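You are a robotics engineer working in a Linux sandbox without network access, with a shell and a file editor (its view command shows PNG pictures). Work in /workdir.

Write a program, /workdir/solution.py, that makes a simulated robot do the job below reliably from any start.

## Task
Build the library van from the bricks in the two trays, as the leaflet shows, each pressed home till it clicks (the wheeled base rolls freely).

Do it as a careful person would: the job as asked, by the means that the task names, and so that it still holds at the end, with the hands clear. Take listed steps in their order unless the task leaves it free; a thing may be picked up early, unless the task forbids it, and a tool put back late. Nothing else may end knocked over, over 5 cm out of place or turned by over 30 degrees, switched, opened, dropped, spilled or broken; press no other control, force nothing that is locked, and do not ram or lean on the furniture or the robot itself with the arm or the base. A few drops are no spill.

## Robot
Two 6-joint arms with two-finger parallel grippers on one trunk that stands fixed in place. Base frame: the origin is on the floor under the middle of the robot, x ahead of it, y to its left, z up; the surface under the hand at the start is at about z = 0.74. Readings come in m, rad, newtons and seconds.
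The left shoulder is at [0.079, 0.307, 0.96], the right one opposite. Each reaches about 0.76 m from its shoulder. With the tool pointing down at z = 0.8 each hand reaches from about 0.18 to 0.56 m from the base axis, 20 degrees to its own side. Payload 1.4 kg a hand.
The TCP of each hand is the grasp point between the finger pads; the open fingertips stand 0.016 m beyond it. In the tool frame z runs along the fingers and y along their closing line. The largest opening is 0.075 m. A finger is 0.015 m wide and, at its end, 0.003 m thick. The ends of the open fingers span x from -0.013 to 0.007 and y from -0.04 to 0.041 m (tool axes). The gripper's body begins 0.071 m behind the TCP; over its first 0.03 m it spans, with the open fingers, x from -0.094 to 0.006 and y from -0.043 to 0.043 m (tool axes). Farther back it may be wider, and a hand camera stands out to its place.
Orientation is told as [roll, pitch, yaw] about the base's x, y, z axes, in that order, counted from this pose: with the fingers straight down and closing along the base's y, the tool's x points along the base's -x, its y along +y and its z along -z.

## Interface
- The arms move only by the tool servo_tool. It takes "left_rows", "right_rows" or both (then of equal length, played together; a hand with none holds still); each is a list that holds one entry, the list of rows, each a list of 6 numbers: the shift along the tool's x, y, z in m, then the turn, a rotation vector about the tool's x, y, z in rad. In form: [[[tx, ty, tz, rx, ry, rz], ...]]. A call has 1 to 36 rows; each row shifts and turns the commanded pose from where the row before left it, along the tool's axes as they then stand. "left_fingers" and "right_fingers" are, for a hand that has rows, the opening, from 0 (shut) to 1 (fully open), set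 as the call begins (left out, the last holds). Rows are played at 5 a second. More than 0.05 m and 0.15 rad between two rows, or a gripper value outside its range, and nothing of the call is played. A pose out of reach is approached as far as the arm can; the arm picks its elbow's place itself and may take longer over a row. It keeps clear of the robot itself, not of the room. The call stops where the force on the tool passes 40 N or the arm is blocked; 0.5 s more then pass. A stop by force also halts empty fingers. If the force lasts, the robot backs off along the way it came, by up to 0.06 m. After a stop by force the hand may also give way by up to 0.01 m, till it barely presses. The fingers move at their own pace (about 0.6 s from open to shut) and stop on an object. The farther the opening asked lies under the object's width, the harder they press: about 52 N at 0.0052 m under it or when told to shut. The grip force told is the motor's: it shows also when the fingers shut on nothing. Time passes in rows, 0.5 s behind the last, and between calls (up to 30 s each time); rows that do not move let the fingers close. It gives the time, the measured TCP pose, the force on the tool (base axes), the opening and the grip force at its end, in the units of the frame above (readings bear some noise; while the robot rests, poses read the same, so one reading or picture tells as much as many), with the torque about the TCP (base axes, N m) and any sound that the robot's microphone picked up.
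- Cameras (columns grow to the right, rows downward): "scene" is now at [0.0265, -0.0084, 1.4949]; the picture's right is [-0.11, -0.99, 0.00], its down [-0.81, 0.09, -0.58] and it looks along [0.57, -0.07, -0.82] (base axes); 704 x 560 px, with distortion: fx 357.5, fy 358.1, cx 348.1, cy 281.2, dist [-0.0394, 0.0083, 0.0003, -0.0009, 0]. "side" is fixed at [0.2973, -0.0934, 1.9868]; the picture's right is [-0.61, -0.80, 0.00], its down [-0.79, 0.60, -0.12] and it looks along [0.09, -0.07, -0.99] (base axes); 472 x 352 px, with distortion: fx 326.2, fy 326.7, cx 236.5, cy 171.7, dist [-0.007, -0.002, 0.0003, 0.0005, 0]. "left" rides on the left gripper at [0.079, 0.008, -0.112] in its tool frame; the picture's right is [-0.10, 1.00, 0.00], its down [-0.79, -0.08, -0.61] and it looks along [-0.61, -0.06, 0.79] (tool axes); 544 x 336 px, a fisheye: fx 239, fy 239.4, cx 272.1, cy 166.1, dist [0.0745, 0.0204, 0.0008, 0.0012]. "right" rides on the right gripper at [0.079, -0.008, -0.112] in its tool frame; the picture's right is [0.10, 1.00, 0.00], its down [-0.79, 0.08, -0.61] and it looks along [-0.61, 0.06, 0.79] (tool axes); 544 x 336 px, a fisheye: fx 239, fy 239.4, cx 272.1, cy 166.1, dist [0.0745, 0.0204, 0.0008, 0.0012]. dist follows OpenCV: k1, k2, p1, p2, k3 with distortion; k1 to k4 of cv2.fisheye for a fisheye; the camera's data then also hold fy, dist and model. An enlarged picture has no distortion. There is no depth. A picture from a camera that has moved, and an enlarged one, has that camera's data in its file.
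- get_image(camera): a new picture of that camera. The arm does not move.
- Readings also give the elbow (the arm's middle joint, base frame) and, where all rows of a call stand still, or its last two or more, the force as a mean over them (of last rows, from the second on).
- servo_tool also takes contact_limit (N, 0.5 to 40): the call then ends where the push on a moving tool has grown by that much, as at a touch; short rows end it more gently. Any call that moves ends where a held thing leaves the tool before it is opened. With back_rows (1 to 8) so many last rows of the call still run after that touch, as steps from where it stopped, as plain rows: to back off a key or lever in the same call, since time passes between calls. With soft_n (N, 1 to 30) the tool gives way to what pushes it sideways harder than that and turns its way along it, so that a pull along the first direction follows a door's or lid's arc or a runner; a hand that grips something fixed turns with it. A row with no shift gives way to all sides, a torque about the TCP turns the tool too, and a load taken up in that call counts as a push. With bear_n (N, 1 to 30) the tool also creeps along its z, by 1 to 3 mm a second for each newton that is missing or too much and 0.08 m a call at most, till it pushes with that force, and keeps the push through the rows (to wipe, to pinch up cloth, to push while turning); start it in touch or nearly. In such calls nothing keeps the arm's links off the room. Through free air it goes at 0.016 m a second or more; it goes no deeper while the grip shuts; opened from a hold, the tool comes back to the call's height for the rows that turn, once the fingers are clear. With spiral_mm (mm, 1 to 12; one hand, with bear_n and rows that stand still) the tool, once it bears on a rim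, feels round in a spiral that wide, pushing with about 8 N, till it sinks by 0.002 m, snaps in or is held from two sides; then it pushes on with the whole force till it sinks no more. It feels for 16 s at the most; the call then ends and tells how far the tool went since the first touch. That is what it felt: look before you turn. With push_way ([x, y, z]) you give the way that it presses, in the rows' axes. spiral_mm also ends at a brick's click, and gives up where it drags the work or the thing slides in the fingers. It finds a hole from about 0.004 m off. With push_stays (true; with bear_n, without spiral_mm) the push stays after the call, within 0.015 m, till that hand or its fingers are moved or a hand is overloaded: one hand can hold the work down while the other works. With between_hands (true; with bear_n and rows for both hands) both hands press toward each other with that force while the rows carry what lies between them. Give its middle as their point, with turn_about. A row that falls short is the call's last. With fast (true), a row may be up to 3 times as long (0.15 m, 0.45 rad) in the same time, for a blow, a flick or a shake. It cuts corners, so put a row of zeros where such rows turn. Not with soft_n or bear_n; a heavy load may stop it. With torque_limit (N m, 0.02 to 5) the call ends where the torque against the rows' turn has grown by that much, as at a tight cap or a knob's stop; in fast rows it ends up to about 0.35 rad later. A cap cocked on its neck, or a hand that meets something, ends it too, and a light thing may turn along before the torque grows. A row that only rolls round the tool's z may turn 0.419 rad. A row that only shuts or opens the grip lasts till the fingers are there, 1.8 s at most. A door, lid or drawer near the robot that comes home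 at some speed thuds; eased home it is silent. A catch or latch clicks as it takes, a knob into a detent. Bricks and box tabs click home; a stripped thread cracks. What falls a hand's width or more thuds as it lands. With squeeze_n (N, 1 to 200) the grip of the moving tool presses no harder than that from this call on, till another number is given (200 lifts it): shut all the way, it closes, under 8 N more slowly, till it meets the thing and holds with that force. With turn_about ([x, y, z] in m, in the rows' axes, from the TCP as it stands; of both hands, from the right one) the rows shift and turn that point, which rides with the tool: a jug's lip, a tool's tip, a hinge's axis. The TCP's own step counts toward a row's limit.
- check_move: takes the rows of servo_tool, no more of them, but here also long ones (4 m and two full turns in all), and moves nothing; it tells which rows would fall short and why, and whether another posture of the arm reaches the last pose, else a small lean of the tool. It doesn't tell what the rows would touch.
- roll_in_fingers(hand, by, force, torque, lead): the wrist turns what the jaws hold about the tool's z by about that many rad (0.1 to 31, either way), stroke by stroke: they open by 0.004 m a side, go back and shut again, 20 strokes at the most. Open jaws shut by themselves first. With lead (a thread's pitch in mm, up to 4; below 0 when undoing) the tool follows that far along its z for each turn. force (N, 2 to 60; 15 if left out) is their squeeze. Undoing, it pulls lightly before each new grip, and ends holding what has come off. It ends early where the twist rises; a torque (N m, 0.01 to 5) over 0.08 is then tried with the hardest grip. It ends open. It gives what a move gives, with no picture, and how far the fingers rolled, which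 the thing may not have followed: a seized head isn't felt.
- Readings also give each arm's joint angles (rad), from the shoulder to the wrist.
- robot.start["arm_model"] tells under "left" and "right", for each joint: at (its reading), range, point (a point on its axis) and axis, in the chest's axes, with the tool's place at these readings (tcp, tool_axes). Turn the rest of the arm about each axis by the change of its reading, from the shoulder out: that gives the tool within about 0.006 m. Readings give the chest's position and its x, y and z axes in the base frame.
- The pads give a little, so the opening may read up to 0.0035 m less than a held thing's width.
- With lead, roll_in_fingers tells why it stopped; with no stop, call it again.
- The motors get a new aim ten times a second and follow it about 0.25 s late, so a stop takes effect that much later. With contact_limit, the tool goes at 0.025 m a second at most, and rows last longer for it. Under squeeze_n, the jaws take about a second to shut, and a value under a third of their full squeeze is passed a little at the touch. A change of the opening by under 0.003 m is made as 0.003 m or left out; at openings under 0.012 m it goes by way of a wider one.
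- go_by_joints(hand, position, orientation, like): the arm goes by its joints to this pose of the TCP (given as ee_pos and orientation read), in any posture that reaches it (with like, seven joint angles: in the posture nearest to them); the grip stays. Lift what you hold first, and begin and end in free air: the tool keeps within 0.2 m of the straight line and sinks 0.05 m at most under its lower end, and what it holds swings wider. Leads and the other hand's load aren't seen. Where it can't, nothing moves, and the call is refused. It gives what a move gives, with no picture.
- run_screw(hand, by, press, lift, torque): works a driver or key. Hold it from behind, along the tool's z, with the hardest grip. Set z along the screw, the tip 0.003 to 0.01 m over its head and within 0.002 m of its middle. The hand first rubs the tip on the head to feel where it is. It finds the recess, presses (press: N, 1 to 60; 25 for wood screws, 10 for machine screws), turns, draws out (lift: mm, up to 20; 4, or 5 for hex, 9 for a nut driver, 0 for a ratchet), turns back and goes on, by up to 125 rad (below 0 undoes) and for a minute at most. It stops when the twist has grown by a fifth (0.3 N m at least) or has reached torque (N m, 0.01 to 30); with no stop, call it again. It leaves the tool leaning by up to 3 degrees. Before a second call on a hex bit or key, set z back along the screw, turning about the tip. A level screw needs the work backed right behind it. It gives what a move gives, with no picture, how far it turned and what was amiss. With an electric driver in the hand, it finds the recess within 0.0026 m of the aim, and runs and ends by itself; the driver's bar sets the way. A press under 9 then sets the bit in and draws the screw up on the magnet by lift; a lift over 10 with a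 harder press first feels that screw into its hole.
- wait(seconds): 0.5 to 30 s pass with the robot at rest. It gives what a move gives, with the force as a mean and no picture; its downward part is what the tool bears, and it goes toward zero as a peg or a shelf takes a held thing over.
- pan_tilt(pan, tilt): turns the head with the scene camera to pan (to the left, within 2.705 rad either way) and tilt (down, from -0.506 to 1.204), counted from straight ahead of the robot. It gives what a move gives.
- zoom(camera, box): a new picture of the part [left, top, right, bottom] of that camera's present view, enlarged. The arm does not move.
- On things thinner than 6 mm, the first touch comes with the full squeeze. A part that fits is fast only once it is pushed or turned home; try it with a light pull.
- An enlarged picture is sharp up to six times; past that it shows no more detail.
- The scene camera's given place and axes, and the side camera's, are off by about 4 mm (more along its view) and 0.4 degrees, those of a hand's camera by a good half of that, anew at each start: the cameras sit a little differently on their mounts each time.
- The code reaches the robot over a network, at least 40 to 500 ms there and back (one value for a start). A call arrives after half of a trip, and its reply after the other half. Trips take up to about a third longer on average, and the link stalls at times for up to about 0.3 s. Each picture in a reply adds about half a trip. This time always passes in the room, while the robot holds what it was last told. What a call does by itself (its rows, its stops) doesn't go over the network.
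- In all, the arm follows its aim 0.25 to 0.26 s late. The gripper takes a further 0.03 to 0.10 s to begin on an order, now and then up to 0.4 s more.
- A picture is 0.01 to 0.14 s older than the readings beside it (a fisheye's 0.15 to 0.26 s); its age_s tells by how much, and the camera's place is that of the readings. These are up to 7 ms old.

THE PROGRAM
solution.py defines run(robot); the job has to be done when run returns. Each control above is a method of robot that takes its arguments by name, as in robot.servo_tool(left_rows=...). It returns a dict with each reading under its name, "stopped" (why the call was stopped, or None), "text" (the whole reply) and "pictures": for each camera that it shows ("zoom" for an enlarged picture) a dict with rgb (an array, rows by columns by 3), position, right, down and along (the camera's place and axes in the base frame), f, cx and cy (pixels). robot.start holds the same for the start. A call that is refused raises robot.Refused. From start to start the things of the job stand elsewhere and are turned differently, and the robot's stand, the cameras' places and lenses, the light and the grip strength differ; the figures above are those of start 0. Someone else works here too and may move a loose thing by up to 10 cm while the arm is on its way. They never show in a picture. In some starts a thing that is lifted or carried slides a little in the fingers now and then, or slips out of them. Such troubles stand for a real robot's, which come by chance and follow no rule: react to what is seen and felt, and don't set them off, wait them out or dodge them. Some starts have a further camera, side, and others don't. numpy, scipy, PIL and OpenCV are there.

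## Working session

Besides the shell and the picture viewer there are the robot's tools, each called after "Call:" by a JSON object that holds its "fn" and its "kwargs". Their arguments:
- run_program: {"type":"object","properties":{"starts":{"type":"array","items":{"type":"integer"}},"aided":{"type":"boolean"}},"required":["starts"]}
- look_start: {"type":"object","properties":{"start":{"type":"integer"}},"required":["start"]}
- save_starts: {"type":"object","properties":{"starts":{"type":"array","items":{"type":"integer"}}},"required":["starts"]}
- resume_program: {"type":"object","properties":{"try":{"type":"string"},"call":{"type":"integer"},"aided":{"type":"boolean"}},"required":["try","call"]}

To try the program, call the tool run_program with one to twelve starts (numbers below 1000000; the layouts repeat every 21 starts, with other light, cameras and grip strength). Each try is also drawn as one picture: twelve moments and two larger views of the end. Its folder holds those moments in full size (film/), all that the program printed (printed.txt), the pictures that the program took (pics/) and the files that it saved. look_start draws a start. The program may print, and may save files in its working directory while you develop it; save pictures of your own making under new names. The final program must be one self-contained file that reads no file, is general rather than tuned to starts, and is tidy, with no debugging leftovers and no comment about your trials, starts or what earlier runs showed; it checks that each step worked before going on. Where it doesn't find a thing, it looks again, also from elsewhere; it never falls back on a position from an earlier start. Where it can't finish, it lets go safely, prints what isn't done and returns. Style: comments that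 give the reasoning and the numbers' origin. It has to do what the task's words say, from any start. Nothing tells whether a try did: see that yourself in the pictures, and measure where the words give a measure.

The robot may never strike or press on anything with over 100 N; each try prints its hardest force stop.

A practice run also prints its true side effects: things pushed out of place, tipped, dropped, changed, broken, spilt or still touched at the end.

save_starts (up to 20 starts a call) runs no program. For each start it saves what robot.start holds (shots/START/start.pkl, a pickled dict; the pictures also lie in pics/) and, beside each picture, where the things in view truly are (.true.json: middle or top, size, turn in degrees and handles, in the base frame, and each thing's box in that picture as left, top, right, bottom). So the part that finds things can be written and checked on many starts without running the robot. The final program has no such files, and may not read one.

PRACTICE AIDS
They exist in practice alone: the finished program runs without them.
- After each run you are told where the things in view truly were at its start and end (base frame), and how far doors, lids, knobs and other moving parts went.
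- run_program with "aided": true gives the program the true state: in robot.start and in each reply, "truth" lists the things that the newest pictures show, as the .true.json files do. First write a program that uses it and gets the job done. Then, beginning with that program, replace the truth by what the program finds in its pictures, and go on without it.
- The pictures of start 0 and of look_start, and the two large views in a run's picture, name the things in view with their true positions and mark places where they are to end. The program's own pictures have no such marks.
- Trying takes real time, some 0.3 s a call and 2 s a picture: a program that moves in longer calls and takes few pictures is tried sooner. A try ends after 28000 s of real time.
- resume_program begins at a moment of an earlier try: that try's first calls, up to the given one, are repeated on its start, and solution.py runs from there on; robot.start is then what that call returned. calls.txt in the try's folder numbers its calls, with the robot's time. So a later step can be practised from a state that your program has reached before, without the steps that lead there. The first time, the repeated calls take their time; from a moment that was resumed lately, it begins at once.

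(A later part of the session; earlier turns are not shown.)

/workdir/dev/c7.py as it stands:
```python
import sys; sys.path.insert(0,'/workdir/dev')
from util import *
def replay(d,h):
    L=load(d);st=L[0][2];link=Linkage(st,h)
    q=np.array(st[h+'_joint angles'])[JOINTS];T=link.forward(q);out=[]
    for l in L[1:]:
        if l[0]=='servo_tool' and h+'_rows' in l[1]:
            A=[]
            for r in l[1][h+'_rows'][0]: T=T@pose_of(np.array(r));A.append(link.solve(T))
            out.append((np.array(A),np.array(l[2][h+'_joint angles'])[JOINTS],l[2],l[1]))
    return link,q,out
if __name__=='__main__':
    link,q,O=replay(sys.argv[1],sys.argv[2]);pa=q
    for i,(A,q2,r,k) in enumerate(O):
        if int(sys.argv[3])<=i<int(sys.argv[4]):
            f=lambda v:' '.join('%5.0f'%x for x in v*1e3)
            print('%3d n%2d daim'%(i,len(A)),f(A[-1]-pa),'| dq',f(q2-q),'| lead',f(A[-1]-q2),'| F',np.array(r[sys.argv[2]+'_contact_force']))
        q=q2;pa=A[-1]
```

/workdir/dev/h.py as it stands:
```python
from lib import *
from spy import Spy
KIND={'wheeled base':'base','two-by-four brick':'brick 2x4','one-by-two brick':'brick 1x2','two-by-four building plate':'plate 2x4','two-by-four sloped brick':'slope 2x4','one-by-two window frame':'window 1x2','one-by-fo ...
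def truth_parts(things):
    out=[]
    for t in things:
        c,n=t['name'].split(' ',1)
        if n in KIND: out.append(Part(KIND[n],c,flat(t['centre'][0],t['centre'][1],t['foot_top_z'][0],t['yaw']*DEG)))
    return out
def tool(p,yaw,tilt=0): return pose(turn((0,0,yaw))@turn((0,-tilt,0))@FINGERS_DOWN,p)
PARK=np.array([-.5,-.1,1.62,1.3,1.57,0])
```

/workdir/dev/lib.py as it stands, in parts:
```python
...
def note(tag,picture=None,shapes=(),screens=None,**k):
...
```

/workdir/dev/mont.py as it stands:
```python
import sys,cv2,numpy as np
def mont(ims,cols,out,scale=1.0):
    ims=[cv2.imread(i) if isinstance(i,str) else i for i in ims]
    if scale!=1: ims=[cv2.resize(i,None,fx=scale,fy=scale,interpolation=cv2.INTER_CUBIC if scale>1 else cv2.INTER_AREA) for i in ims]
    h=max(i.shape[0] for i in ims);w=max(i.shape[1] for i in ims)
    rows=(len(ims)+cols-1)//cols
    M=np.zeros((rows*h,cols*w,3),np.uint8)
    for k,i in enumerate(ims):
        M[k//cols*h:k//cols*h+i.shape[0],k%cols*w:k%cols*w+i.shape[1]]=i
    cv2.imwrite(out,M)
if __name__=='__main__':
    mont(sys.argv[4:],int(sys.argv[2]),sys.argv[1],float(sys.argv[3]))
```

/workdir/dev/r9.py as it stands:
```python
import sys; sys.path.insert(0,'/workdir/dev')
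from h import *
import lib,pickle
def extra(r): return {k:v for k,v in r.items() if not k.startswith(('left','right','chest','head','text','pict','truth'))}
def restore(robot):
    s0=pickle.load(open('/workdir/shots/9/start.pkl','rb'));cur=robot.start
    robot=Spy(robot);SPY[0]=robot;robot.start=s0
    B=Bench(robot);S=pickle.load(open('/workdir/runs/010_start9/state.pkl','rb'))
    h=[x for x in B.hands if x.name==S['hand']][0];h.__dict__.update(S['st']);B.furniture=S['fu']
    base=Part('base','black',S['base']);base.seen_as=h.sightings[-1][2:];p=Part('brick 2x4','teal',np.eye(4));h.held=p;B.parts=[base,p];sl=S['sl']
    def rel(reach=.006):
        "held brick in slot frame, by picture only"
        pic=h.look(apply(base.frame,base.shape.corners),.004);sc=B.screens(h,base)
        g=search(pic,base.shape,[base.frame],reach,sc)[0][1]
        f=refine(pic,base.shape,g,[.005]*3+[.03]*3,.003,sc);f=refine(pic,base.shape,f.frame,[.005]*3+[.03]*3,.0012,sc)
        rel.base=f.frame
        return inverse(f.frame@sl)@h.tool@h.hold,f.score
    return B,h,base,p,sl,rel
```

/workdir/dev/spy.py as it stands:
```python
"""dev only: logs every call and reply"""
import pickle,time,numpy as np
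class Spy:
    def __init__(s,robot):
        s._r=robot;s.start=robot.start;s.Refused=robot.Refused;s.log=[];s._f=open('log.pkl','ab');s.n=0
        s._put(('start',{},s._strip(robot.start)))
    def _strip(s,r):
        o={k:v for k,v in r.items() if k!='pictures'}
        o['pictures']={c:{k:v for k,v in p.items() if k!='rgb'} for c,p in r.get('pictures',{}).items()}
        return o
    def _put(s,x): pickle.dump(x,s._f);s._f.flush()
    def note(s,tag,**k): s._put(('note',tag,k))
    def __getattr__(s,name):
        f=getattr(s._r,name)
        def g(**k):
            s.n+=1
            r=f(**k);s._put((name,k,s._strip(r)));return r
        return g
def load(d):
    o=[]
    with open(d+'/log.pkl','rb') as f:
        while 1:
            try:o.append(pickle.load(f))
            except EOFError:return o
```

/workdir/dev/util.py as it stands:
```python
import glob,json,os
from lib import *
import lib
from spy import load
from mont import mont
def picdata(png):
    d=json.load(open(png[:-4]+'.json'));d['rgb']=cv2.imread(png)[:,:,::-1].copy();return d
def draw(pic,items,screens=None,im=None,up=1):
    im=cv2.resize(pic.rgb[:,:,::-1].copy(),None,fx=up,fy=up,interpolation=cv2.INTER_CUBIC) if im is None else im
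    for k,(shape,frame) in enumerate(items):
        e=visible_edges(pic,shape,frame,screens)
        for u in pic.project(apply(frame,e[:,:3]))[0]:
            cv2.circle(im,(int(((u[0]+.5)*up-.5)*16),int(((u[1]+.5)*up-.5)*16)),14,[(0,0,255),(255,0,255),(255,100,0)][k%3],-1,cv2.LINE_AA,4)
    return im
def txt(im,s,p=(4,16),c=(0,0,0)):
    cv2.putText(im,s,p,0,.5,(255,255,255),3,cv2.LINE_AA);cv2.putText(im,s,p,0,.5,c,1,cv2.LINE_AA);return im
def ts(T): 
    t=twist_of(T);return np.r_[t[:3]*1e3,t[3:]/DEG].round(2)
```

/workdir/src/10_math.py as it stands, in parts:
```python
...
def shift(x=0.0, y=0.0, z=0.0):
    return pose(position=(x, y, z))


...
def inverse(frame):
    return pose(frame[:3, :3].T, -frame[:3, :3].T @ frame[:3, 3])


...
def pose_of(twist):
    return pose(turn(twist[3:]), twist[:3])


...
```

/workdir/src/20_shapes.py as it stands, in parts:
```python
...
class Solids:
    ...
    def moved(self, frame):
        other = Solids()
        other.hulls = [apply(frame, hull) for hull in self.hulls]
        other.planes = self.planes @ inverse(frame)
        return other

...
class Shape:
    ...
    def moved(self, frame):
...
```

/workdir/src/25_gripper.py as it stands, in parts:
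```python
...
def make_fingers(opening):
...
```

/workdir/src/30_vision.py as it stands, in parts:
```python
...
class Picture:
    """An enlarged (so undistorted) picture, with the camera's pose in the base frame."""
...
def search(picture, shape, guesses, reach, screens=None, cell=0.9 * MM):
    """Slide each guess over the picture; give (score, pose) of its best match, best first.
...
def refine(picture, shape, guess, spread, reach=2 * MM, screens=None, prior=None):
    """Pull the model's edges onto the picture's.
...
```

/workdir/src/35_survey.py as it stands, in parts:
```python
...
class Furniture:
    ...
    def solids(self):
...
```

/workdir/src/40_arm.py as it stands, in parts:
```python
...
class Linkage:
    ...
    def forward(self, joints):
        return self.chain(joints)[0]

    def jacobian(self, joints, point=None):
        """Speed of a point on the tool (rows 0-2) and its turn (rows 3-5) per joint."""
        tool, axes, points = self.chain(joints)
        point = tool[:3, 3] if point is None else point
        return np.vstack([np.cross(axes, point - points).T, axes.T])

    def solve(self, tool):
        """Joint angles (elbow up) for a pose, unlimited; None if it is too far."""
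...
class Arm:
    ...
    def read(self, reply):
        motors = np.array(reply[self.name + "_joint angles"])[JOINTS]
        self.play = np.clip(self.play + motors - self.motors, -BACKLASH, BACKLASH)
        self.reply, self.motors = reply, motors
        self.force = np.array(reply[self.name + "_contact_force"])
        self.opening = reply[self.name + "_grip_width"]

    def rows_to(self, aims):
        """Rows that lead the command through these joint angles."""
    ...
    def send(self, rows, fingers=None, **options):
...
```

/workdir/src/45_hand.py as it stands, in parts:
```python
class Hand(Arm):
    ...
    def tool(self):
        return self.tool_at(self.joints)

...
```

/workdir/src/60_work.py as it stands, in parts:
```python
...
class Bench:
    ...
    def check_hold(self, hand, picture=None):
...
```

View /workdir/dev/m1.png

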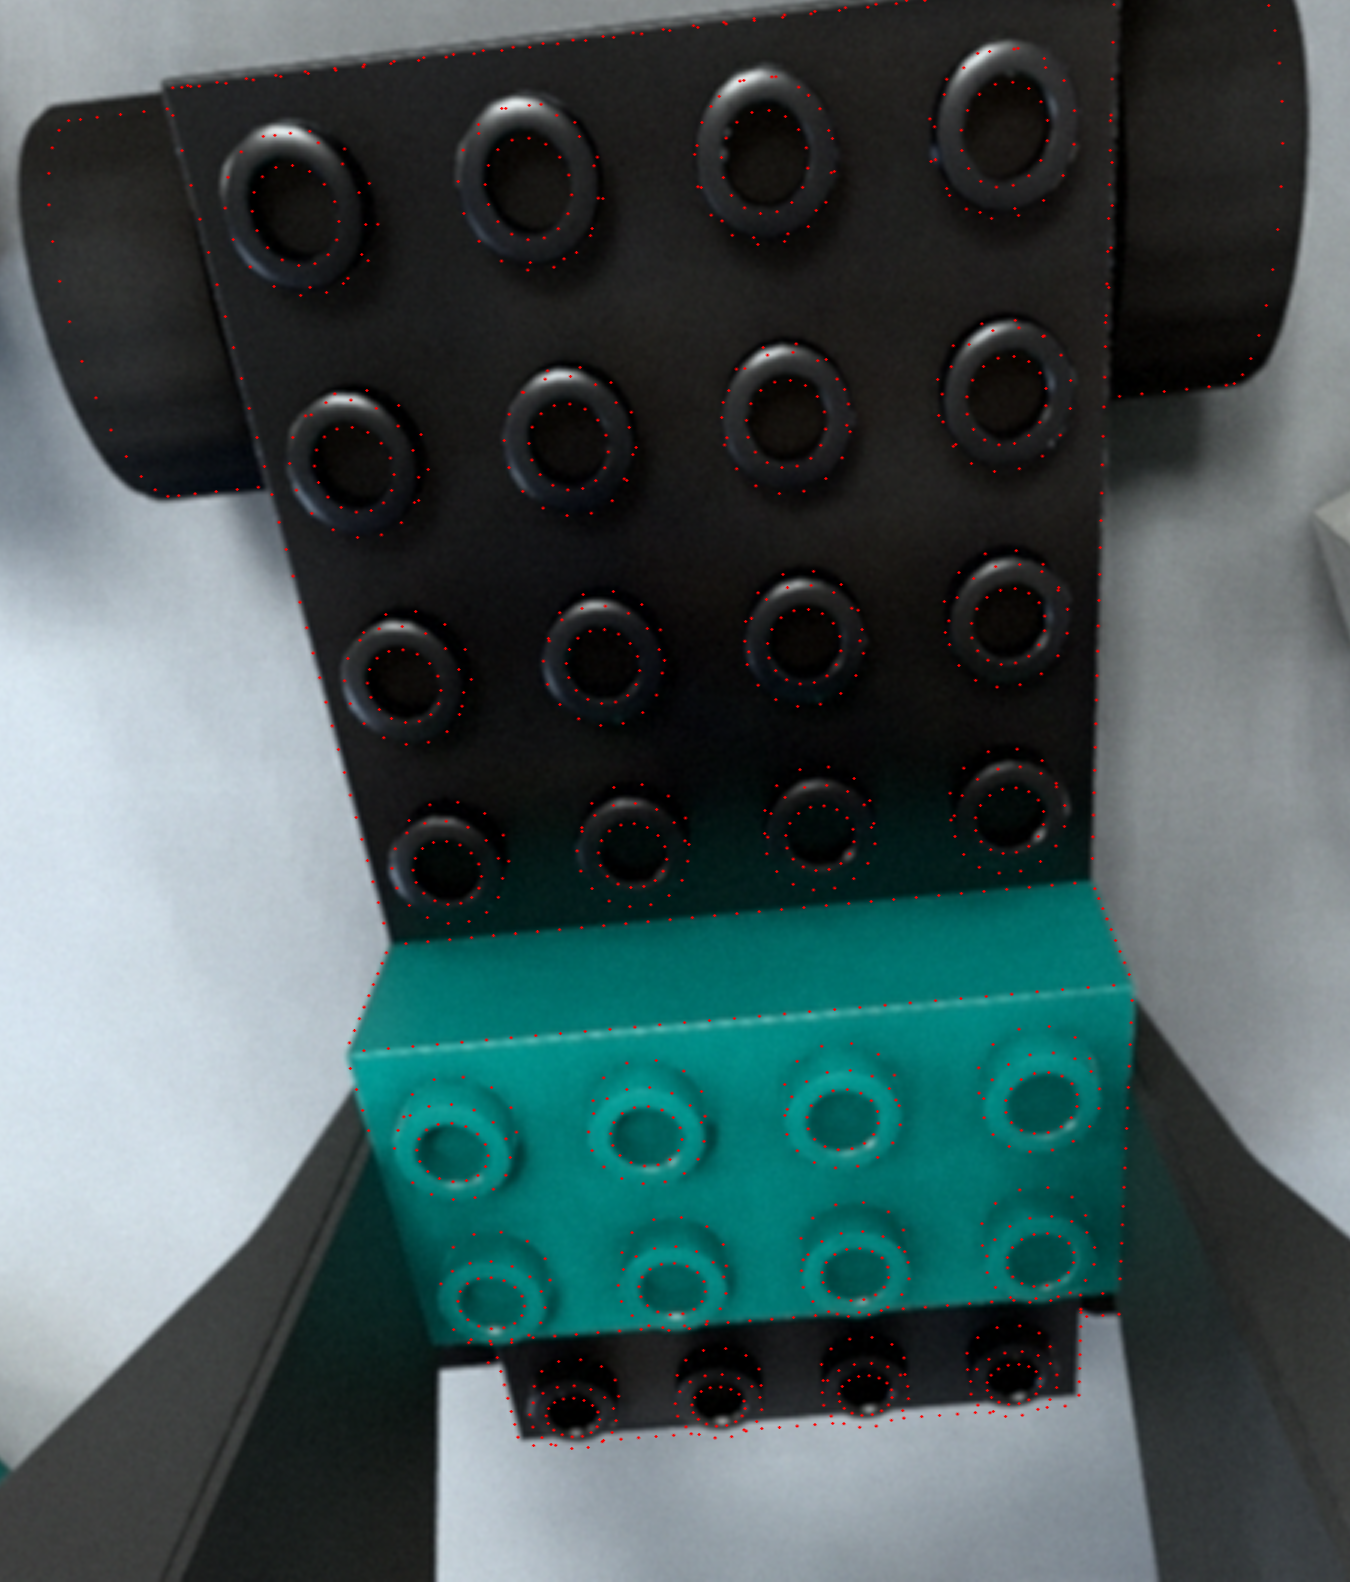

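```bash
cd /workdir && cat dev/f1.py dev/f2.py; python3 - <<'EOF'
import sys; sys.path.insert(0,'/workdir/dev')
from spy import load
import glob
K=set()
for d in sorted(glob.glob('runs/01[0-4]*')):
    for l in load(d):
        if l[0]!='note':
            K|=set(l[2])
            if 'click' in l[2].get('text','') or 'sound' in l[2].get('text',''): print(d,l[2]['text'])
print(K)
EOF
python3 dev/mont.py dev/m1.png 2 1.5 $(ls runs/014_start9/pics/*zoom.png | tail -2 | head -1) $(ls runs/010_start9/pics/*zoom.png | sed -n 3p)
```

```text
import sys; sys.path.insert(0,'/workdir/dev')
from util import *
L=load('runs/006_start0');st=L[0][2]
link=Linkage(st,'right')
Z=[[m for m in L[:k] if m[0]=='servo_tool'][-1] for k,l in enumerate(L) if l[0]=='zoom']
F=sorted(glob.glob('runs/006_start0/pics/*_zoom.png'))
ims=[]
for i,plane in((-4,'xz'),(-2,'yz')):
    pic=Picture(picdata(F[i]));r=Z[i][2]
    T=link.forward(np.array(r['right_joint angles'])[JOINTS]);print(r['right_grip_width'],apply(inverse(T),pic.eye))
    a,z=np.meshgrid(np.arange(-130,110,.3),np.arange(-170,30,.3))
    P=np.dstack([a,np.full_like(a,22),z] if plane=='xz' else [np.full_like(a,0),a,z])*MM
    im=cv2.remap(pic.rgb[:,:,::-1].copy(),pic.project(apply(T,P))[0].astype(np.float32),None,cv2.INTER_CUBIC)
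    im=(255*(im/255.)**.5).astype(np.uint8)
    for v in range(-130,110,10):
        x=int((v+130)/.3);cv2.line(im,(x,0),(x,8),(0,0,255));
        if v%20==0: txt(im,str(v),(x-8,22))
    for v in range(-170,30,10):
        y=int((v+170)/.3);cv2.line(im,(0,y),(8,y),(0,0,255))
        if v%20==0: txt(im,str(v),(10,y+4))
    for v in range(-130,110,10):
        for w in range(-170,30,10): cv2.circle(im,(int((v+130)/.3),int((w+170)/.3)),1,(0,255,0),-1)
    ims.append(im)
cv2.imwrite('dev/m1.png',np.hstack(ims))
print(st['arm_model']['right']['range'],link.points,link.wrist_in_tool)
import sys; sys.path.insert(0,'/workdir/dev')
from util import *
ims=[]
L=load('runs/006_start0');st=L[0][2]
Z=[[m for m in L[:k] if m[0]=='servo_tool'][-1] for k,l in enumerate(L) if l[0]=='zoom']
F=sorted(glob.glob('runs/006_start0/pics/*_zoom.png'))
for i,h in((15,'right'),(-2,'left')):
    link=Linkage(st,h)
    pic=Picture(picdata(F[i]));r=Z[i][2]
    T=link.forward(np.array(r[h+'_joint angles'])[JOINTS]);S=make_fingers(r[h+'_grip_width'])
    ims.append(draw(pic,[(S,T)],up=1.6))
cv2.imwrite('dev/m1.png',np.hstack(ims))
{'1.85 times; it has an f, cx and cy of its own', '4.50 times; it has an f, cx and cy of its own', "right joints allow a turn about the tool's z of", '2.50 times; it has an f, cx and cy of its own', '2.47 times; it has an f, cx and cy of its own', '2.05 times; it has an f, cx and cy of its own', '2.25 times; it has an f, cx and cy of its own', 'pictures', '2.40 times; it has an f, cx and cy of its own', '2.46 times; it has an f, cx and cy of its own', 'left_grasp_force', '2.27 times; it has an f, cx and cy of its own', 'time', 'chest axes', '2.54 times; it has an f, cx and cy of its own', '4.58 times; it has an f, cx and cy of its own', '3.79 times; it has an f, cx and cy of its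 own', '3.76 times; it has an f, cx and cy of its own', '2.49 times; it has an f, cx and cy of its own', '2.41 times; it has an f, cx and cy of its own', '2.52 times; it has an f, cx and cy of its own', 'truth', '2.20 times; it has an f, cx and cy of its own', '2.90 times; it has an f, cx and cy of its own', '2.71 times; it has an f, cx and cy of its own', '2.44 times; it has an f, cx and cy of its own', 'arm_model', '3.80 times; it has an f, cx and cy of its own', '2.10 times; it has an f, cx and cy of its own', 'left_grip_width', 'taken', 'left_orientation', 'the left tool went since the first touch', 'right_mean force', '1.96 times; it has an f, cx and cy of its own', 'left_elbow', 'head pan, tilt', 'left_joint angles', 'text', '2.08 times; it has an f, cx and cy of its own', '2.23 times; it has an f, cx and cy of its own', "left joints allow a turn about the tool's z of", 'left_mean force', 'right_orientation', '2.29 times; it has an f, cx and cy of its own', 'chest position', 'left_torque', '2.64 times; it has an f, cx and cy of its own', 'left_contact_force', 'right_grasp_force', '1.99 times; it has an f, cx and cy of its own', '1.89 times; it has an f, cx and cy of its own', '4.56 times; it has an f, cx and cy of its own', '1.93 times; it has an f, cx and cy of its own', '2.51 times; it has an f, cx and cy of its own', '2.28 times; it has an f, cx and cy of its own', '2.19 times; it has an f, cx and cy of its own', '2.56 times; it has an f, cx and cy of its own', '2.55 times; it has an f, cx and cy of its own', '2.07 times; it has an f, cx and cy of its own', '2.18 times; it has an f, cx and cy of its own', 'stopped', '2.11 times; it has an f, cx and cy of its own', '2.26 times; it has an f, cx and cy of its own', '2.22 times; it has an f, cx and cy of its own', '2.48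 times; it has an f, cx and cy of its own', '1.98 times; it has an f, cx and cy of its own', 'right_grip_width', '2.85 times; it has an f, cx and cy of its own', '3.82 times; it has an f, cx and cy of its own', '2.15 times; it has an f, cx and cy of its own', '2.21 times; it has an f, cx and cy of its own', 'right_contact_force', '2.45 times; it has an f, cx and cy of its own', '2.17 times; it has an f, cx and cy of its own', '1.94 times; it has an f, cx and cy of its own', '2.42 times; it has an f, cx and cy of its own', '2.16 times; it has an f, cx and cy of its own', 'right_ee_pos', '2.59 times; it has an f, cx and cy of its own', '1.95 times; it has an f, cx and cy of its own', '2.31 times; it has an f, cx and cy of its own', '2.13 times; it has an f, cx and cy of its own', 'right_joint angles', '2.24 times; it has an f, cx and cy of its own', 'left_ee_pos', '2.53 times; it has an f, cx and cy of its own', '3.83 times; it has an f, cx and cy of its own', 'right_elbow', '3.99 times; it has an f, cx and cy of its own', 'right_torque', '3.97 times; it has an f, cx and cy of its own', '2.12 times; it has an f, cx and cy of its own', '2.38 times; it has an f, cx and cy of its own'}
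```

View /workdir/dev/m1.png

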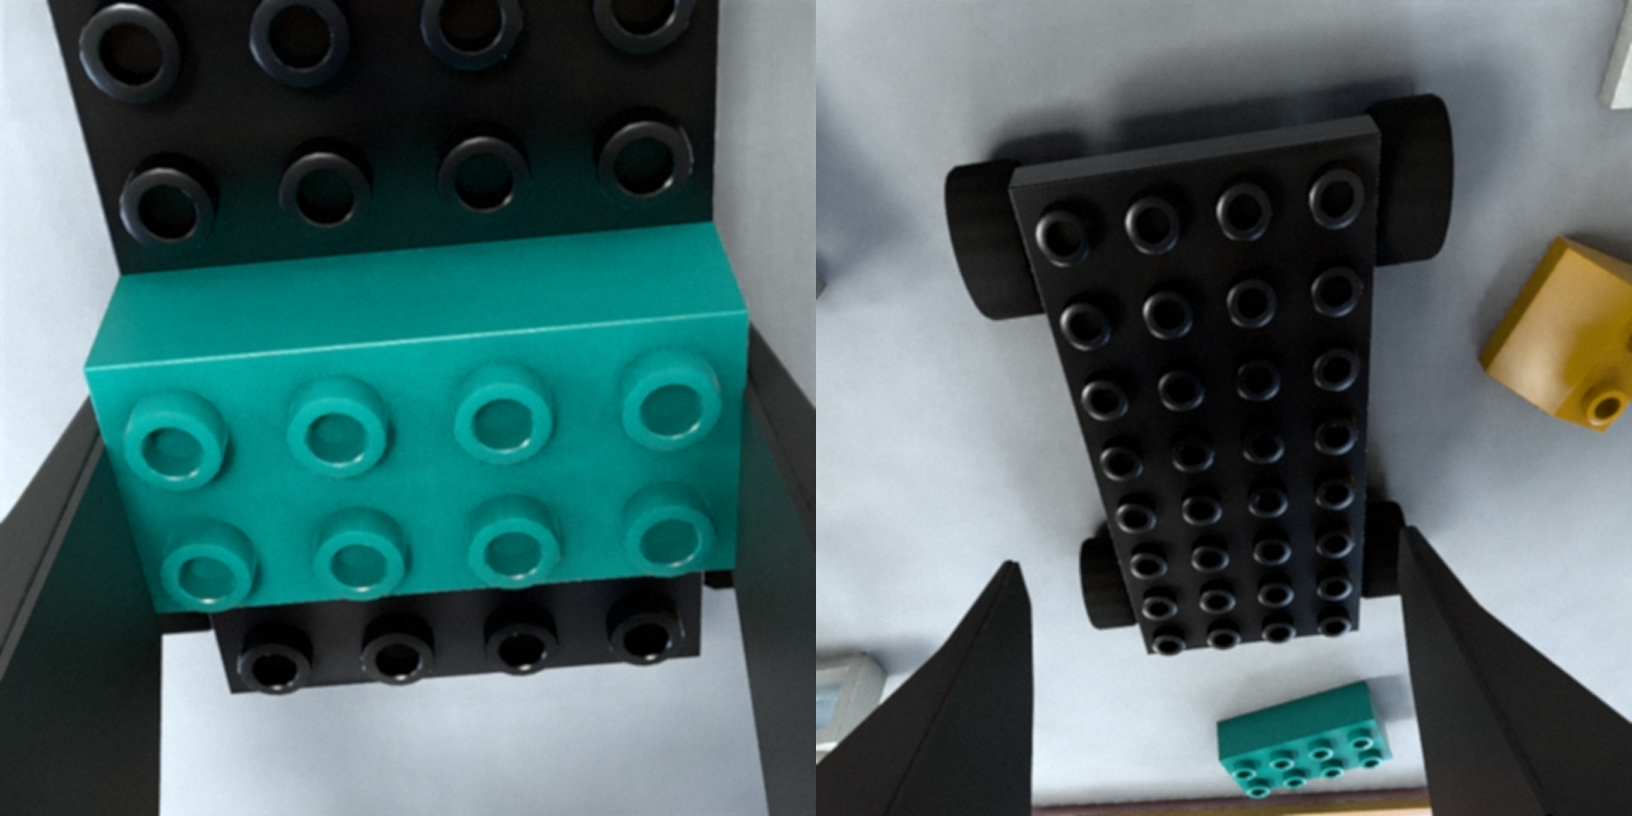

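```bash
cd /workdir && tail -4 runs/014_start9/calls.txt; cat > dev/e13.py <<'EOF'
import sys; sys.path.insert(0,'/workdir/dev')
from r9 import *
from c7 import replay
def run(robot):
    cur=robot.start
    B,h,base,p,sl,rel=restore(robot);h.read(cur)
    from spy import load
    T=h.link.forward(h.aim)
    for l in load('/workdir/runs/014_start9'):
        if l[0]=='servo_tool':
            for r in l[1]['left_rows'][0]: T=T@pose_of(np.array(r))
    h.aim=h.link.solve(T);e=h.aim.copy()
    def press(n):
        J=h.link.jacobian(h.joints,(h.link.forward(h.joints)@h.hold)[:3,3]);return J[:3].T@np.array([0,0,-n])/STIFFNESS
    base.frame=base.frame@shift(x=-.008)
    for n in(0,4,8,12,-10,-24,-30,-36,-42):
        h.send(h.rows_to(np.linspace(h.aim,e+press(n),4)[1:])+[STILL]*2);B.check_hold(h)
        m,sc=rel(.012);note('   press',n=n,m=m,z=h.tool[2,3],F=h.force,x=extra(h.reply))
EOF
cp dev/e13.py solution.py
```

```text
135 225.3 s zoom
136 227.4 s servo_tool
137 227.8 s zoom
138 228.3 s zoom
```

Call:
{"fn": "resume_program", "kwargs": {"try": "014_start9", "call": 136}}

```text
start 9: the program ran to its end; ended at 254 s after 27 calls; force stops 0; side effects: van is still touched; picture: runs/015_start9/film.png
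truly, at the start (base frame, m): black wheeled base middle [0.498, 0.054, 0.758], turned -87.0 degrees; teal two-by-four brick middle [0.521, -0.1, 0.752], turned 19.0 degrees; teal two-by-four brick middle [0.588, -0.358, 0.758], turned -21.0 degrees; teal two-by-four brick middle [0.461, 0.329, 0.758], turned -158.0 degrees; teal two-by-four sloped brick middle [0.276, -0.195, 0.752], turned -47.0 degrees; red one-by-two brick middle [0.352, 0.422, 0.758], turned -174.0 degrees; yellow one-by-two brick middle [0.543, 0.182, 0.752], turned 86.0 degrees; blue one-by-two brick middle [0.518, 0.549, 0.752], turned -90.0 degrees; green one-by-two brick middle [0.609, -0.26, 0.758], turned -57.0 degrees; purple one-by-two brick middle [0.567, -0.245, 0.758], turned -118.0 degrees; orange one-by-two brick middle [0.474, 0.399, 0.758], turned -37.0 degrees; white one-by-two window frame middle [0.306, -0.098, 0.761], turned 108.0 degrees; white one-by-two window frame middle [0.339, 0.053, 0.761], turned 164.0 degrees; white one-by-four window frame middle [0.335, -0.046, 0.761], turned -174.0 degrees; white one-by-four window frame middle [0.39, 0.116, 0.761], turned -67.0 degrees; teal two-by-four building plate middle [0.566, 0.373, 0.751], turned -99.0 degrees
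truly, at the end (base frame, m): black wheeled base middle [0.403, 0.028, 0.786], turned 0.0 degrees; teal two-by-four brick middle [0.521, -0.1, 0.752], turned 19.0 degrees; teal two-by-four brick middle [0.588, -0.358, 0.758], turned -21.0 degrees; teal two-by-four brick middle [0.42, 0.028, 0.811], turned 90.0 degrees; teal two-by-four sloped brick middle [0.276, -0.195, 0.752], turned -47.0 degrees; red one-by-two brick middle [0.352, 0.422, 0.758], turned -174.0 degrees; yellow one-by-two brick middle [0.543, 0.182, 0.752], turned 86.0 degrees; blue one-by-two brick middle [0.518, 0.549, 0.752], turned -90.0 degrees; green one-by-two brick middle [0.609, -0.26, 0.758], turned -57.0 degrees; purple one-by-two brick middle [0.567, -0.245, 0.758], turned -118.0 degrees; orange one-by-two brick middle [0.474, 0.399, 0.758], turned -37.0 degrees; white one-by-two window frame middle [0.306, -0.098, 0.761], turned 108.0 degrees; white one-by-two window frame middle [0.328, 0.053, 0.761], turned 170.0 degrees; white one-by-four window frame middle [0.335, -0.046, 0.761], turned -174.0 degrees; white one-by-four window frame middle [0.39, 0.116, 0.761], turned -67.0 degrees; teal two-by-four building plate middle [0.566, 0.373, 0.751], turned -99.0 degrees
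```

```bash
cd /workdir && cat runs/015_start9/notes.txt | sed "s/'stopped': None, //"
```

```text
2 hold score=0.541 miss=[0.0 -0.1 0.3 -0.6 -0.1 -0.0] opening=0.0629
3    press n=0 m=[0.0 -0.5 0.2 -0.3 -0.3 -0.0] z=0.786 F=[-3.6 3.2 26.1] x={'time': 229.3}
5 hold score=0.553 miss=[-0.0 -0.0 -0.1 0.0 0.1 -0.0] opening=0.0629
6    press n=4 m=[-0.0 -0.5 0.1 -0.4 -0.2 -0.1] z=0.784 F=[-1 2.1 30.1] x={'time': 232.3}
8 hold score=0.552 miss=[0.0 0.0 -0.0 0.0 -0.0 0.0] opening=0.0629
9    press n=8 m=[-0.7 -3.3 -2.6 -0.4 -0.2 0.0] z=0.781 F=[-2.7 4.7 32.5] x={'time': 235.4}
11 hold score=0.551 miss=[-0.0 0.0 0.0 0.0 0.0 -0.0] opening=0.0629
12    press n=12 m=[-1.6 -4.2 -4.3 -1.7 -0.3 -0.0] z=0.78 F=[0.1 2 34.2] x={'time': 238.3}
14 hold score=0.554 miss=[-0.0 0.0 0.0 0.0 -0.0 -0.0] opening=0.0629
15    press n=-10 m=[-0.0 -0.6 -0.0 -0.5 -0.1 -0.1] z=0.787 F=[4.6 -1.9 17] x={'time': 241.3}
17 hold score=0.554 miss=[0.0 0.0 0.0 -0.0 -0.0 0.0] opening=0.0629
18    press n=-24 m=[-0.1 -0.5 -0.0 -0.5 -0.1 -0.1] z=0.789 F=[-4.8 3.2 1.7] x={'time': 244.3}
20 hold score=0.552 miss=[0.0 0.0 0.0 -0.0 0.0 0.0] opening=0.0629
21    press n=-30 m=[-0.0 -0.5 0.0 -0.4 -0.2 -0.1] z=0.79 F=[3.7 -1.7 -0.6] x={'time': 247.2}
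23 hold score=0.546 miss=[-0.0 0.0 -0.0 -0.0 0.0 -0.0] opening=0.0629
24    press n=-36 m=[-0.1 -0.6 -0.1 -0.5 -0.1 -0.1] z=0.799 F=[2.7 -1.7 -1.9] x={'time': 250.2}
26 hold score=0.543 miss=[-0.0 0.0 0.0 0.0 0.0 0.0] opening=0.0629
27    press n=-42 m=[8.0 7.5 29.9 1.4 -1.4 -0.2] z=0.817 F=[2.8 -0.3 -3.2] x={'time': 253.2}
```

```bash
cd /workdir && sed -n 124,127p runs/014_start9/calls.txt; cat > dev/e14.py <<'EOF'
import sys; sys.path.insert(0,'/workdir/dev')
from r9 import *
def run(robot):
    cur=robot.start
    B,h,base,p,sl,rel=restore(robot);h.read(cur)
    base.frame=base.frame@shift(x=-.008)
    h.send([STILL]*25,bear_n=30);note('bear',F=h.force,x=extra(h.reply));B.check_hold(h);note('m',m=rel(.012)[0])
    h.read(B.robot.wait(seconds=1));note('wait',F=h.force,x=extra(h.reply))
    h.send([[0,0,-.02,0,0,0]]*12);note('up',F=h.force,x=extra(h.reply),z=h.tool[2,3])
    h.send([STILL]*8,fingers=.075);note('drop',F=h.force,x=extra(h.reply))
    h.read(B.robot.wait(seconds=1));note('wait',F=h.force,x=extra(h.reply))
EOF
cp dev/e14.py solution.py
```

```text
124 212.8 s zoom
125 216.1 s servo_tool
126 216.4 s zoom
127 218.5 s servo_tool
```

Call:
{"fn": "resume_program", "kwargs": {"try": "014_start9", "call": 125}}

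```text
start 9: the program ran to its end; ended at 232 s after 7 calls; force stops 0; side effects: none; picture: runs/016_start9/film.png
truly, at the start (base frame, m): black wheeled base middle [0.498, 0.054, 0.758], turned -87.0 degrees; teal two-by-four brick middle [0.521, -0.1, 0.752], turned 19.0 degrees; teal two-by-four brick middle [0.588, -0.358, 0.758], turned -21.0 degrees; teal two-by-four brick middle [0.461, 0.329, 0.758], turned -158.0 degrees; teal two-by-four sloped brick middle [0.276, -0.195, 0.752], turned -47.0 degrees; red one-by-two brick middle [0.352, 0.422, 0.758], turned -174.0 degrees; yellow one-by-two brick middle [0.543, 0.182, 0.752], turned 86.0 degrees; blue one-by-two brick middle [0.518, 0.549, 0.752], turned -90.0 degrees; green one-by-two brick middle [0.609, -0.26, 0.758], turned -57.0 degrees; purple one-by-two brick middle [0.567, -0.245, 0.758], turned -118.0 degrees; orange one-by-two brick middle [0.474, 0.399, 0.758], turned -37.0 degrees; white one-by-two window frame middle [0.306, -0.098, 0.761], turned 108.0 degrees; white one-by-two window frame middle [0.339, 0.053, 0.761], turned 164.0 degrees; white one-by-four window frame middle [0.335, -0.046, 0.761], turned -174.0 degrees; white one-by-four window frame middle [0.39, 0.116, 0.761], turned -67.0 degrees; teal two-by-four building plate middle [0.566, 0.373, 0.751], turned -99.0 degrees
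truly, at the end (base frame, m): black wheeled base middle [0.42, 0.026, 0.758], turned -3.0 degrees; teal two-by-four brick middle [0.521, -0.1, 0.752], turned 19.0 degrees; teal two-by-four brick middle [0.588, -0.358, 0.758], turned -21.0 degrees; teal two-by-four brick middle [0.436, 0.025, 0.784], turned 87.0 degrees; teal two-by-four sloped brick middle [0.276, -0.195, 0.752], turned -47.0 degrees; red one-by-two brick middle [0.352, 0.422, 0.758], turned -174.0 degrees; yellow one-by-two brick middle [0.543, 0.182, 0.752], turned 86.0 degrees; blue one-by-two brick middle [0.518, 0.549, 0.752], turned -90.0 degrees; green one-by-two brick middle [0.609, -0.26, 0.758], turned -57.0 degrees; purple one-by-two brick middle [0.567, -0.245, 0.758], turned -118.0 degrees; orange one-by-two brick middle [0.474, 0.399, 0.758], turned -37.0 degrees; white one-by-two window frame middle [0.306, -0.098, 0.761], turned 108.0 degrees; white one-by-two window frame middle [0.331, 0.052, 0.761], turned 166.0 degrees; white one-by-four window frame middle [0.335, -0.046, 0.761], turned -174.0 degrees; white one-by-four window frame middle [0.39, 0.116, 0.761], turned -67.0 degrees; teal two-by-four building plate middle [0.566, 0.373, 0.751], turned -99.0 degrees
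```

```bash
cd /workdir && cat runs/016_start9/notes.txt | sed "s/'stopped': None, //"
```

```text
1 bear F=[1.7 -1.3 28.4] x={'time': 221.9, 'heard': 'click'}
2 hold score=0.552 miss=[0.0 -0.1 0.3 -0.4 -0.2 -0.0] opening=0.0629
3 m m=[-0.0 -0.5 0.1 -0.4 0.4 -0.0]
4 wait F=[1.8 -0.5 27.8] x={'time': 225.0}
5 up F=[-4.7 3.6 -1.8] x={'time': 227.4} z=0.844
6 drop F=[4.5 -1.1 1] x={'time': 230.0}
7 wait F=[4.3 -1.2 2.1] x={'time': 231.9}
```

```bash
cd /workdir && cat > dev/a6.py <<'EOF'
import sys; sys.path.insert(0,'/workdir/dev')
from util import *; import pickle
S=pickle.load(open('runs/010_start9/state.pkl','rb'));sl=S['sl'];hold=S['st']['hold'];mount=S['st']['mount']
br,ba=SHAPES['brick 2x4'],SHAPES['base']
fing=make_fingers(.0629).solids
items=[]
def multi(pic,sh,G,sc,ys=(0,),zs=(0,)):
    fs=[]
    for y in ys:
      for z in zs:
        g=search(pic,sh,[G@shift(z=z)],y,sc)[0][1] if y else G@shift(z=z)
        f=refine(pic,sh,g,[.005]*3+[.05]*3,.002,sc);fs.append(refine(pic,sh,f.frame,[.005]*3+[.05]*3,.0008,sc))
    return max(fs,key=lambda f:f.score)
fs=sorted(glob.glob('runs/014_start9/pics/*_zoom.png'))
for f in fs[-50::6]+fs[-1:]:
    pic=Picture(picdata(f),mount.copy())
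    if pic.f>800: continue
    sc=fing+br.solids.moved(hold)
    F=multi(pic,ba,hold@shift(z=-.003)@inverse(sl),sc,(0,.006),(-.002,0,.002));items.append((pic,'base',F.frame,sc));print(f[-12:],ts(inverse(F.frame@sl)@hold),F.score)
for f in fs[-2:-1]+fs[3:4]:
    pic=Picture(picdata(f),mount.copy());F=multi(pic,br,hold,fing);items.append((pic,'brick 2x4',F.frame,fing));print(pic.f,F.score)
# free views with truth
for run in('010_start9','010_start13'):
    L=load('runs/'+run);P=None;Z=sorted(glob.glob(f'runs/{run}/pics/*_zoom.png'));k=0
    import h as H
    for l in L:
        if P is None and l[0]=='get_image': P=H.truth_parts(l[2]['truth'])
        if l[0]=='zoom':
            if k in(2,3,4):
                pic=Picture(picdata(Z[k]));b=P[0];assert b.kind=='base'
                F=multi(pic,ba,b.frame,None,(.025,),(-.015,-.01,-.005,0,.005,.01,.015));print(run,k,F.score)
                if F.score>.3: items.append((pic,'base',F.frame,None))
            k+=1
pickle.dump(items,open('dev/items.pkl','wb'))
mont([draw(p,[(SHAPES[k],f)],s) for p,k,f,s in items[-6:]],3,'dev/m1.png')
EOF
python3 dev/a6.py
```

```text
060_zoom.png [1.01 1.67 4.36 0.47 0.17 0.02] 0.39790058503612136
086_zoom.png [-1.67  0.52  4.29  0.69  0.04  0.09] 0.4010094222049819
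101_zoom.png [-1.76 -1.89  3.88  0.82  0.09 -0.05] 0.3933532151262205
115_zoom.png [-0.72 -0.8   3.9   0.51  0.17  0.13] 0.40336955118516166
129_zoom.png [-2.65 -2.13  3.78  0.45  0.16 -0.01] 0.3944454728409783
143_zoom.png [-2.44 -0.24  3.89  0.7   0.16  0.09] 0.401209750083464
168_zoom.png [-0.04 -0.39 -0.15  0.15 -0.14 -0.  ] 0.3901628564036842
898.5 0.5544567436732571
524.2 0.4892107379658757
010_start9 2 0.34475325468814877
010_start9 3 0.306170676970763
010_start9 4 0.34684442101110896
010_start13 2 0.26335665766198996
010_start13 3 0.16205453517021054
010_start13 4 0.27995427162029085
```

View /workdir/dev/m1.png

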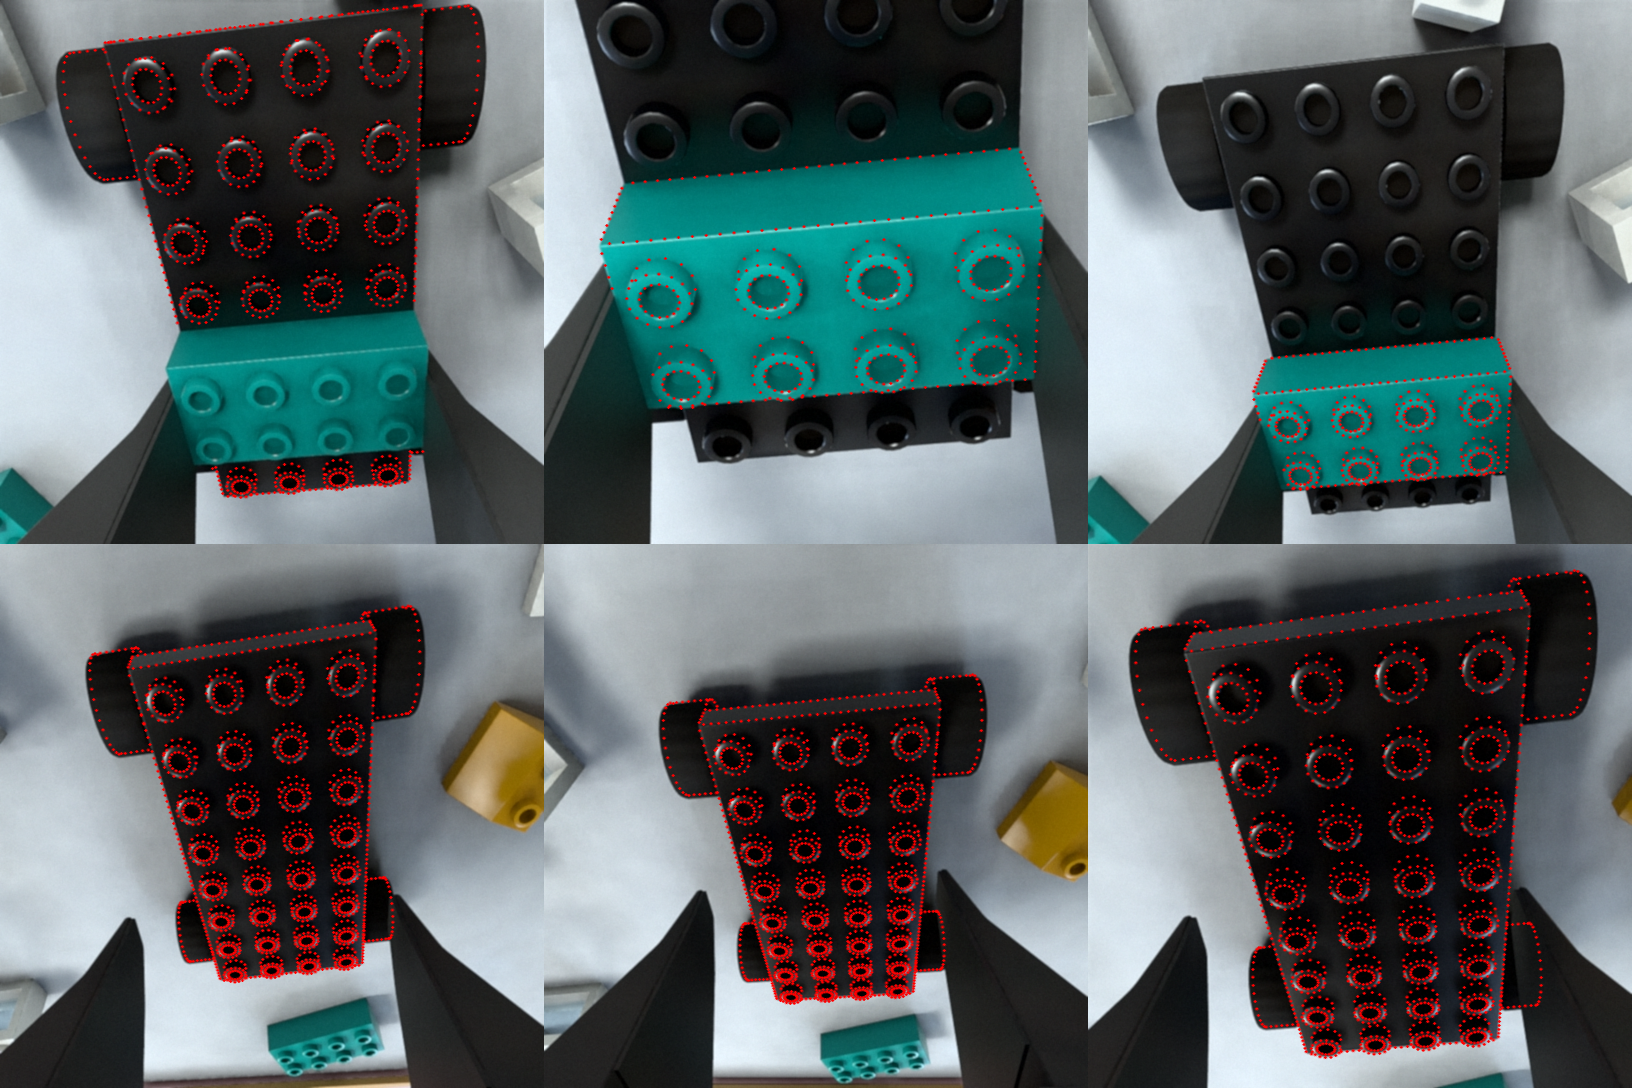

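```bash
cd /workdir && cat > dev/a7.py <<'EOF'
import sys; sys.path.insert(0,'/workdir/dev')
from util import *; import pickle
items=pickle.load(open('dev/items.pkl','rb'))
items=[list(i) for i in items[::2]+items[7:8]+items[9:]]
def total(keep=False,kinds=None):
    S={k:MAKERS[k]() for k in('base','brick 2x4')};o={k:[] for k in S}
    for it in items:
        p,k,f,s=it;F=refine(p,S[k],f,[.005]*3+[.05]*3,.0007,s);o[k].append(F.score)
        if keep: it[2]=F.frame
    return np.array([np.mean(v) for v in o.values()])
for rep in range(2):
  for name,step in(('wheel_out',.5),('wheel_r',.3),('axle',.4),('axle_z',.5),('stud_r',.1),('stud_hole',.1),('stud_h',.15),('gap',.1),('h',.15),('deck_t',.6),('wheel_in',.6)):
    v0=DIM[name];r=[]
    for i in range(-2,3): DIM[name]=v0+i*step;r.append(total())
    r=np.array(r);DIM[name]=round(v0+(r.sum(1).argmax()-2)*step,2);total(True)
    print(name,v0,'->',DIM[name],r.T[0],r.T[1],flush=True)
print(DIM)
EOF
python3 dev/a7.py
```

```text
wheel_out 45.2 -> 46.2 [0.361 0.36  0.36  0.36  0.363] [0.522 0.522 0.522 0.522 0.522]
wheel_r 13.6 -> 14.2 [0.359 0.361 0.363 0.367 0.369] [0.522 0.522 0.522 0.522 0.522]
axle 49.2 -> 48.8 [0.368 0.374 0.37  0.367 0.365] [0.522 0.522 0.522 0.522 0.522]
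axle_z 13.3 -> 14.3 [0.367 0.37  0.374 0.381 0.384] [0.522 0.522 0.522 0.522 0.522]
stud_r 4.7 -> 4.6 [0.364 0.382 0.384 0.37  0.35 ] [0.487 0.524 0.522 0.487 0.451]
stud_hole 2.9 -> 2.9 [0.345 0.368 0.382 0.378 0.355] [0.463 0.508 0.524 0.494 0.441]
stud_h 4.27 -> 4.27 [0.365 0.376 0.382 0.386 0.386] [0.489 0.513 0.524 0.515 0.496]
gap 0.2 -> 0.2 [0.364 0.375 0.382 0.385 0.381] [0.485 0.511 0.523 0.512 0.481]
h 19.2 -> 19.35 [0.382 0.382 0.382 0.382 0.382] [0.507 0.517 0.524 0.526 0.525]
deck_t 9.6 -> 9.6 [0.375 0.379 0.382 0.38  0.376] [0.526 0.526 0.526 0.526 0.526]
wheel_in 33.0 -> 33.0 [0.381 0.381 0.382 0.379 0.375] [0.526 0.526 0.526 0.526 0.526]
wheel_out 46.2 -> 46.2 [0.369 0.372 0.382 0.368 0.367] [0.526 0.526 0.526 0.526 0.526]
wheel_r 14.2 -> 14.2 [0.372 0.381 0.382 0.371 0.364] [0.526 0.526 0.526 0.526 0.526]
axle 48.8 -> 48.8 [0.368 0.373 0.382 0.376 0.371] [0.526 0.526 0.526 0.526 0.526]
axle_z 14.3 -> 14.3 [0.373 0.38  0.382 0.376 0.367] [0.526 0.526 0.526 0.526 0.526]
stud_r 4.6 -> 4.6 [0.337 0.364 0.382 0.384 0.37 ] [0.445 0.49  0.526 0.525 0.49 ]
stud_hole 2.9 -> 2.9 [0.345 0.368 0.382 0.378 0.355] [0.466 0.51  0.526 0.497 0.446]
stud_h 4.27 -> 4.27 [0.365 0.376 0.382 0.386 0.386] [0.492 0.517 0.526 0.517 0.494]
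gap 0.2 -> 0.2 [0.364 0.375 0.382 0.385 0.381] [0.484 0.512 0.526 0.516 0.485]
h 19.35 -> 19.35 [0.382 0.382 0.382 0.382 0.382] [0.517 0.524 0.526 0.525 0.52 ]
deck_t 9.6 -> 9.6 [0.375 0.379 0.382 0.38  0.376] [0.526 0.526 0.526 0.526 0.526]
wheel_in 33.0 -> 33.0 [0.381 0.381 0.382 0.379 0.375] [0.526 0.526 0.526 0.526 0.526]
{'gap': np.float64(0.2), 'stud_r': np.float64(4.6), 'stud_hole': np.float64(2.9), 'stud_h': np.float64(4.27), 'toe': 6.6, 'post': 4.8, 'sill': 6.0, 'lintel': 6.0, 'deck': 32.2, 'deck_t': np.float64(9.6), 'axle': np.float64(48.8), 'axle_z': np.float64(14.3), 'wheel_r': np.float64(14.2), 'wheel_in': np.float64(33.0), 'wheel_out': np.float64(46.2), 'hub': 7.7, 'round_r': 7.8, 'keel': 15.5, 'keel_x': 60.0, 'keel_y': 29.5, 'h': np.float64(19.35), 'ph': 6.4, 'wh': 38.4}
```

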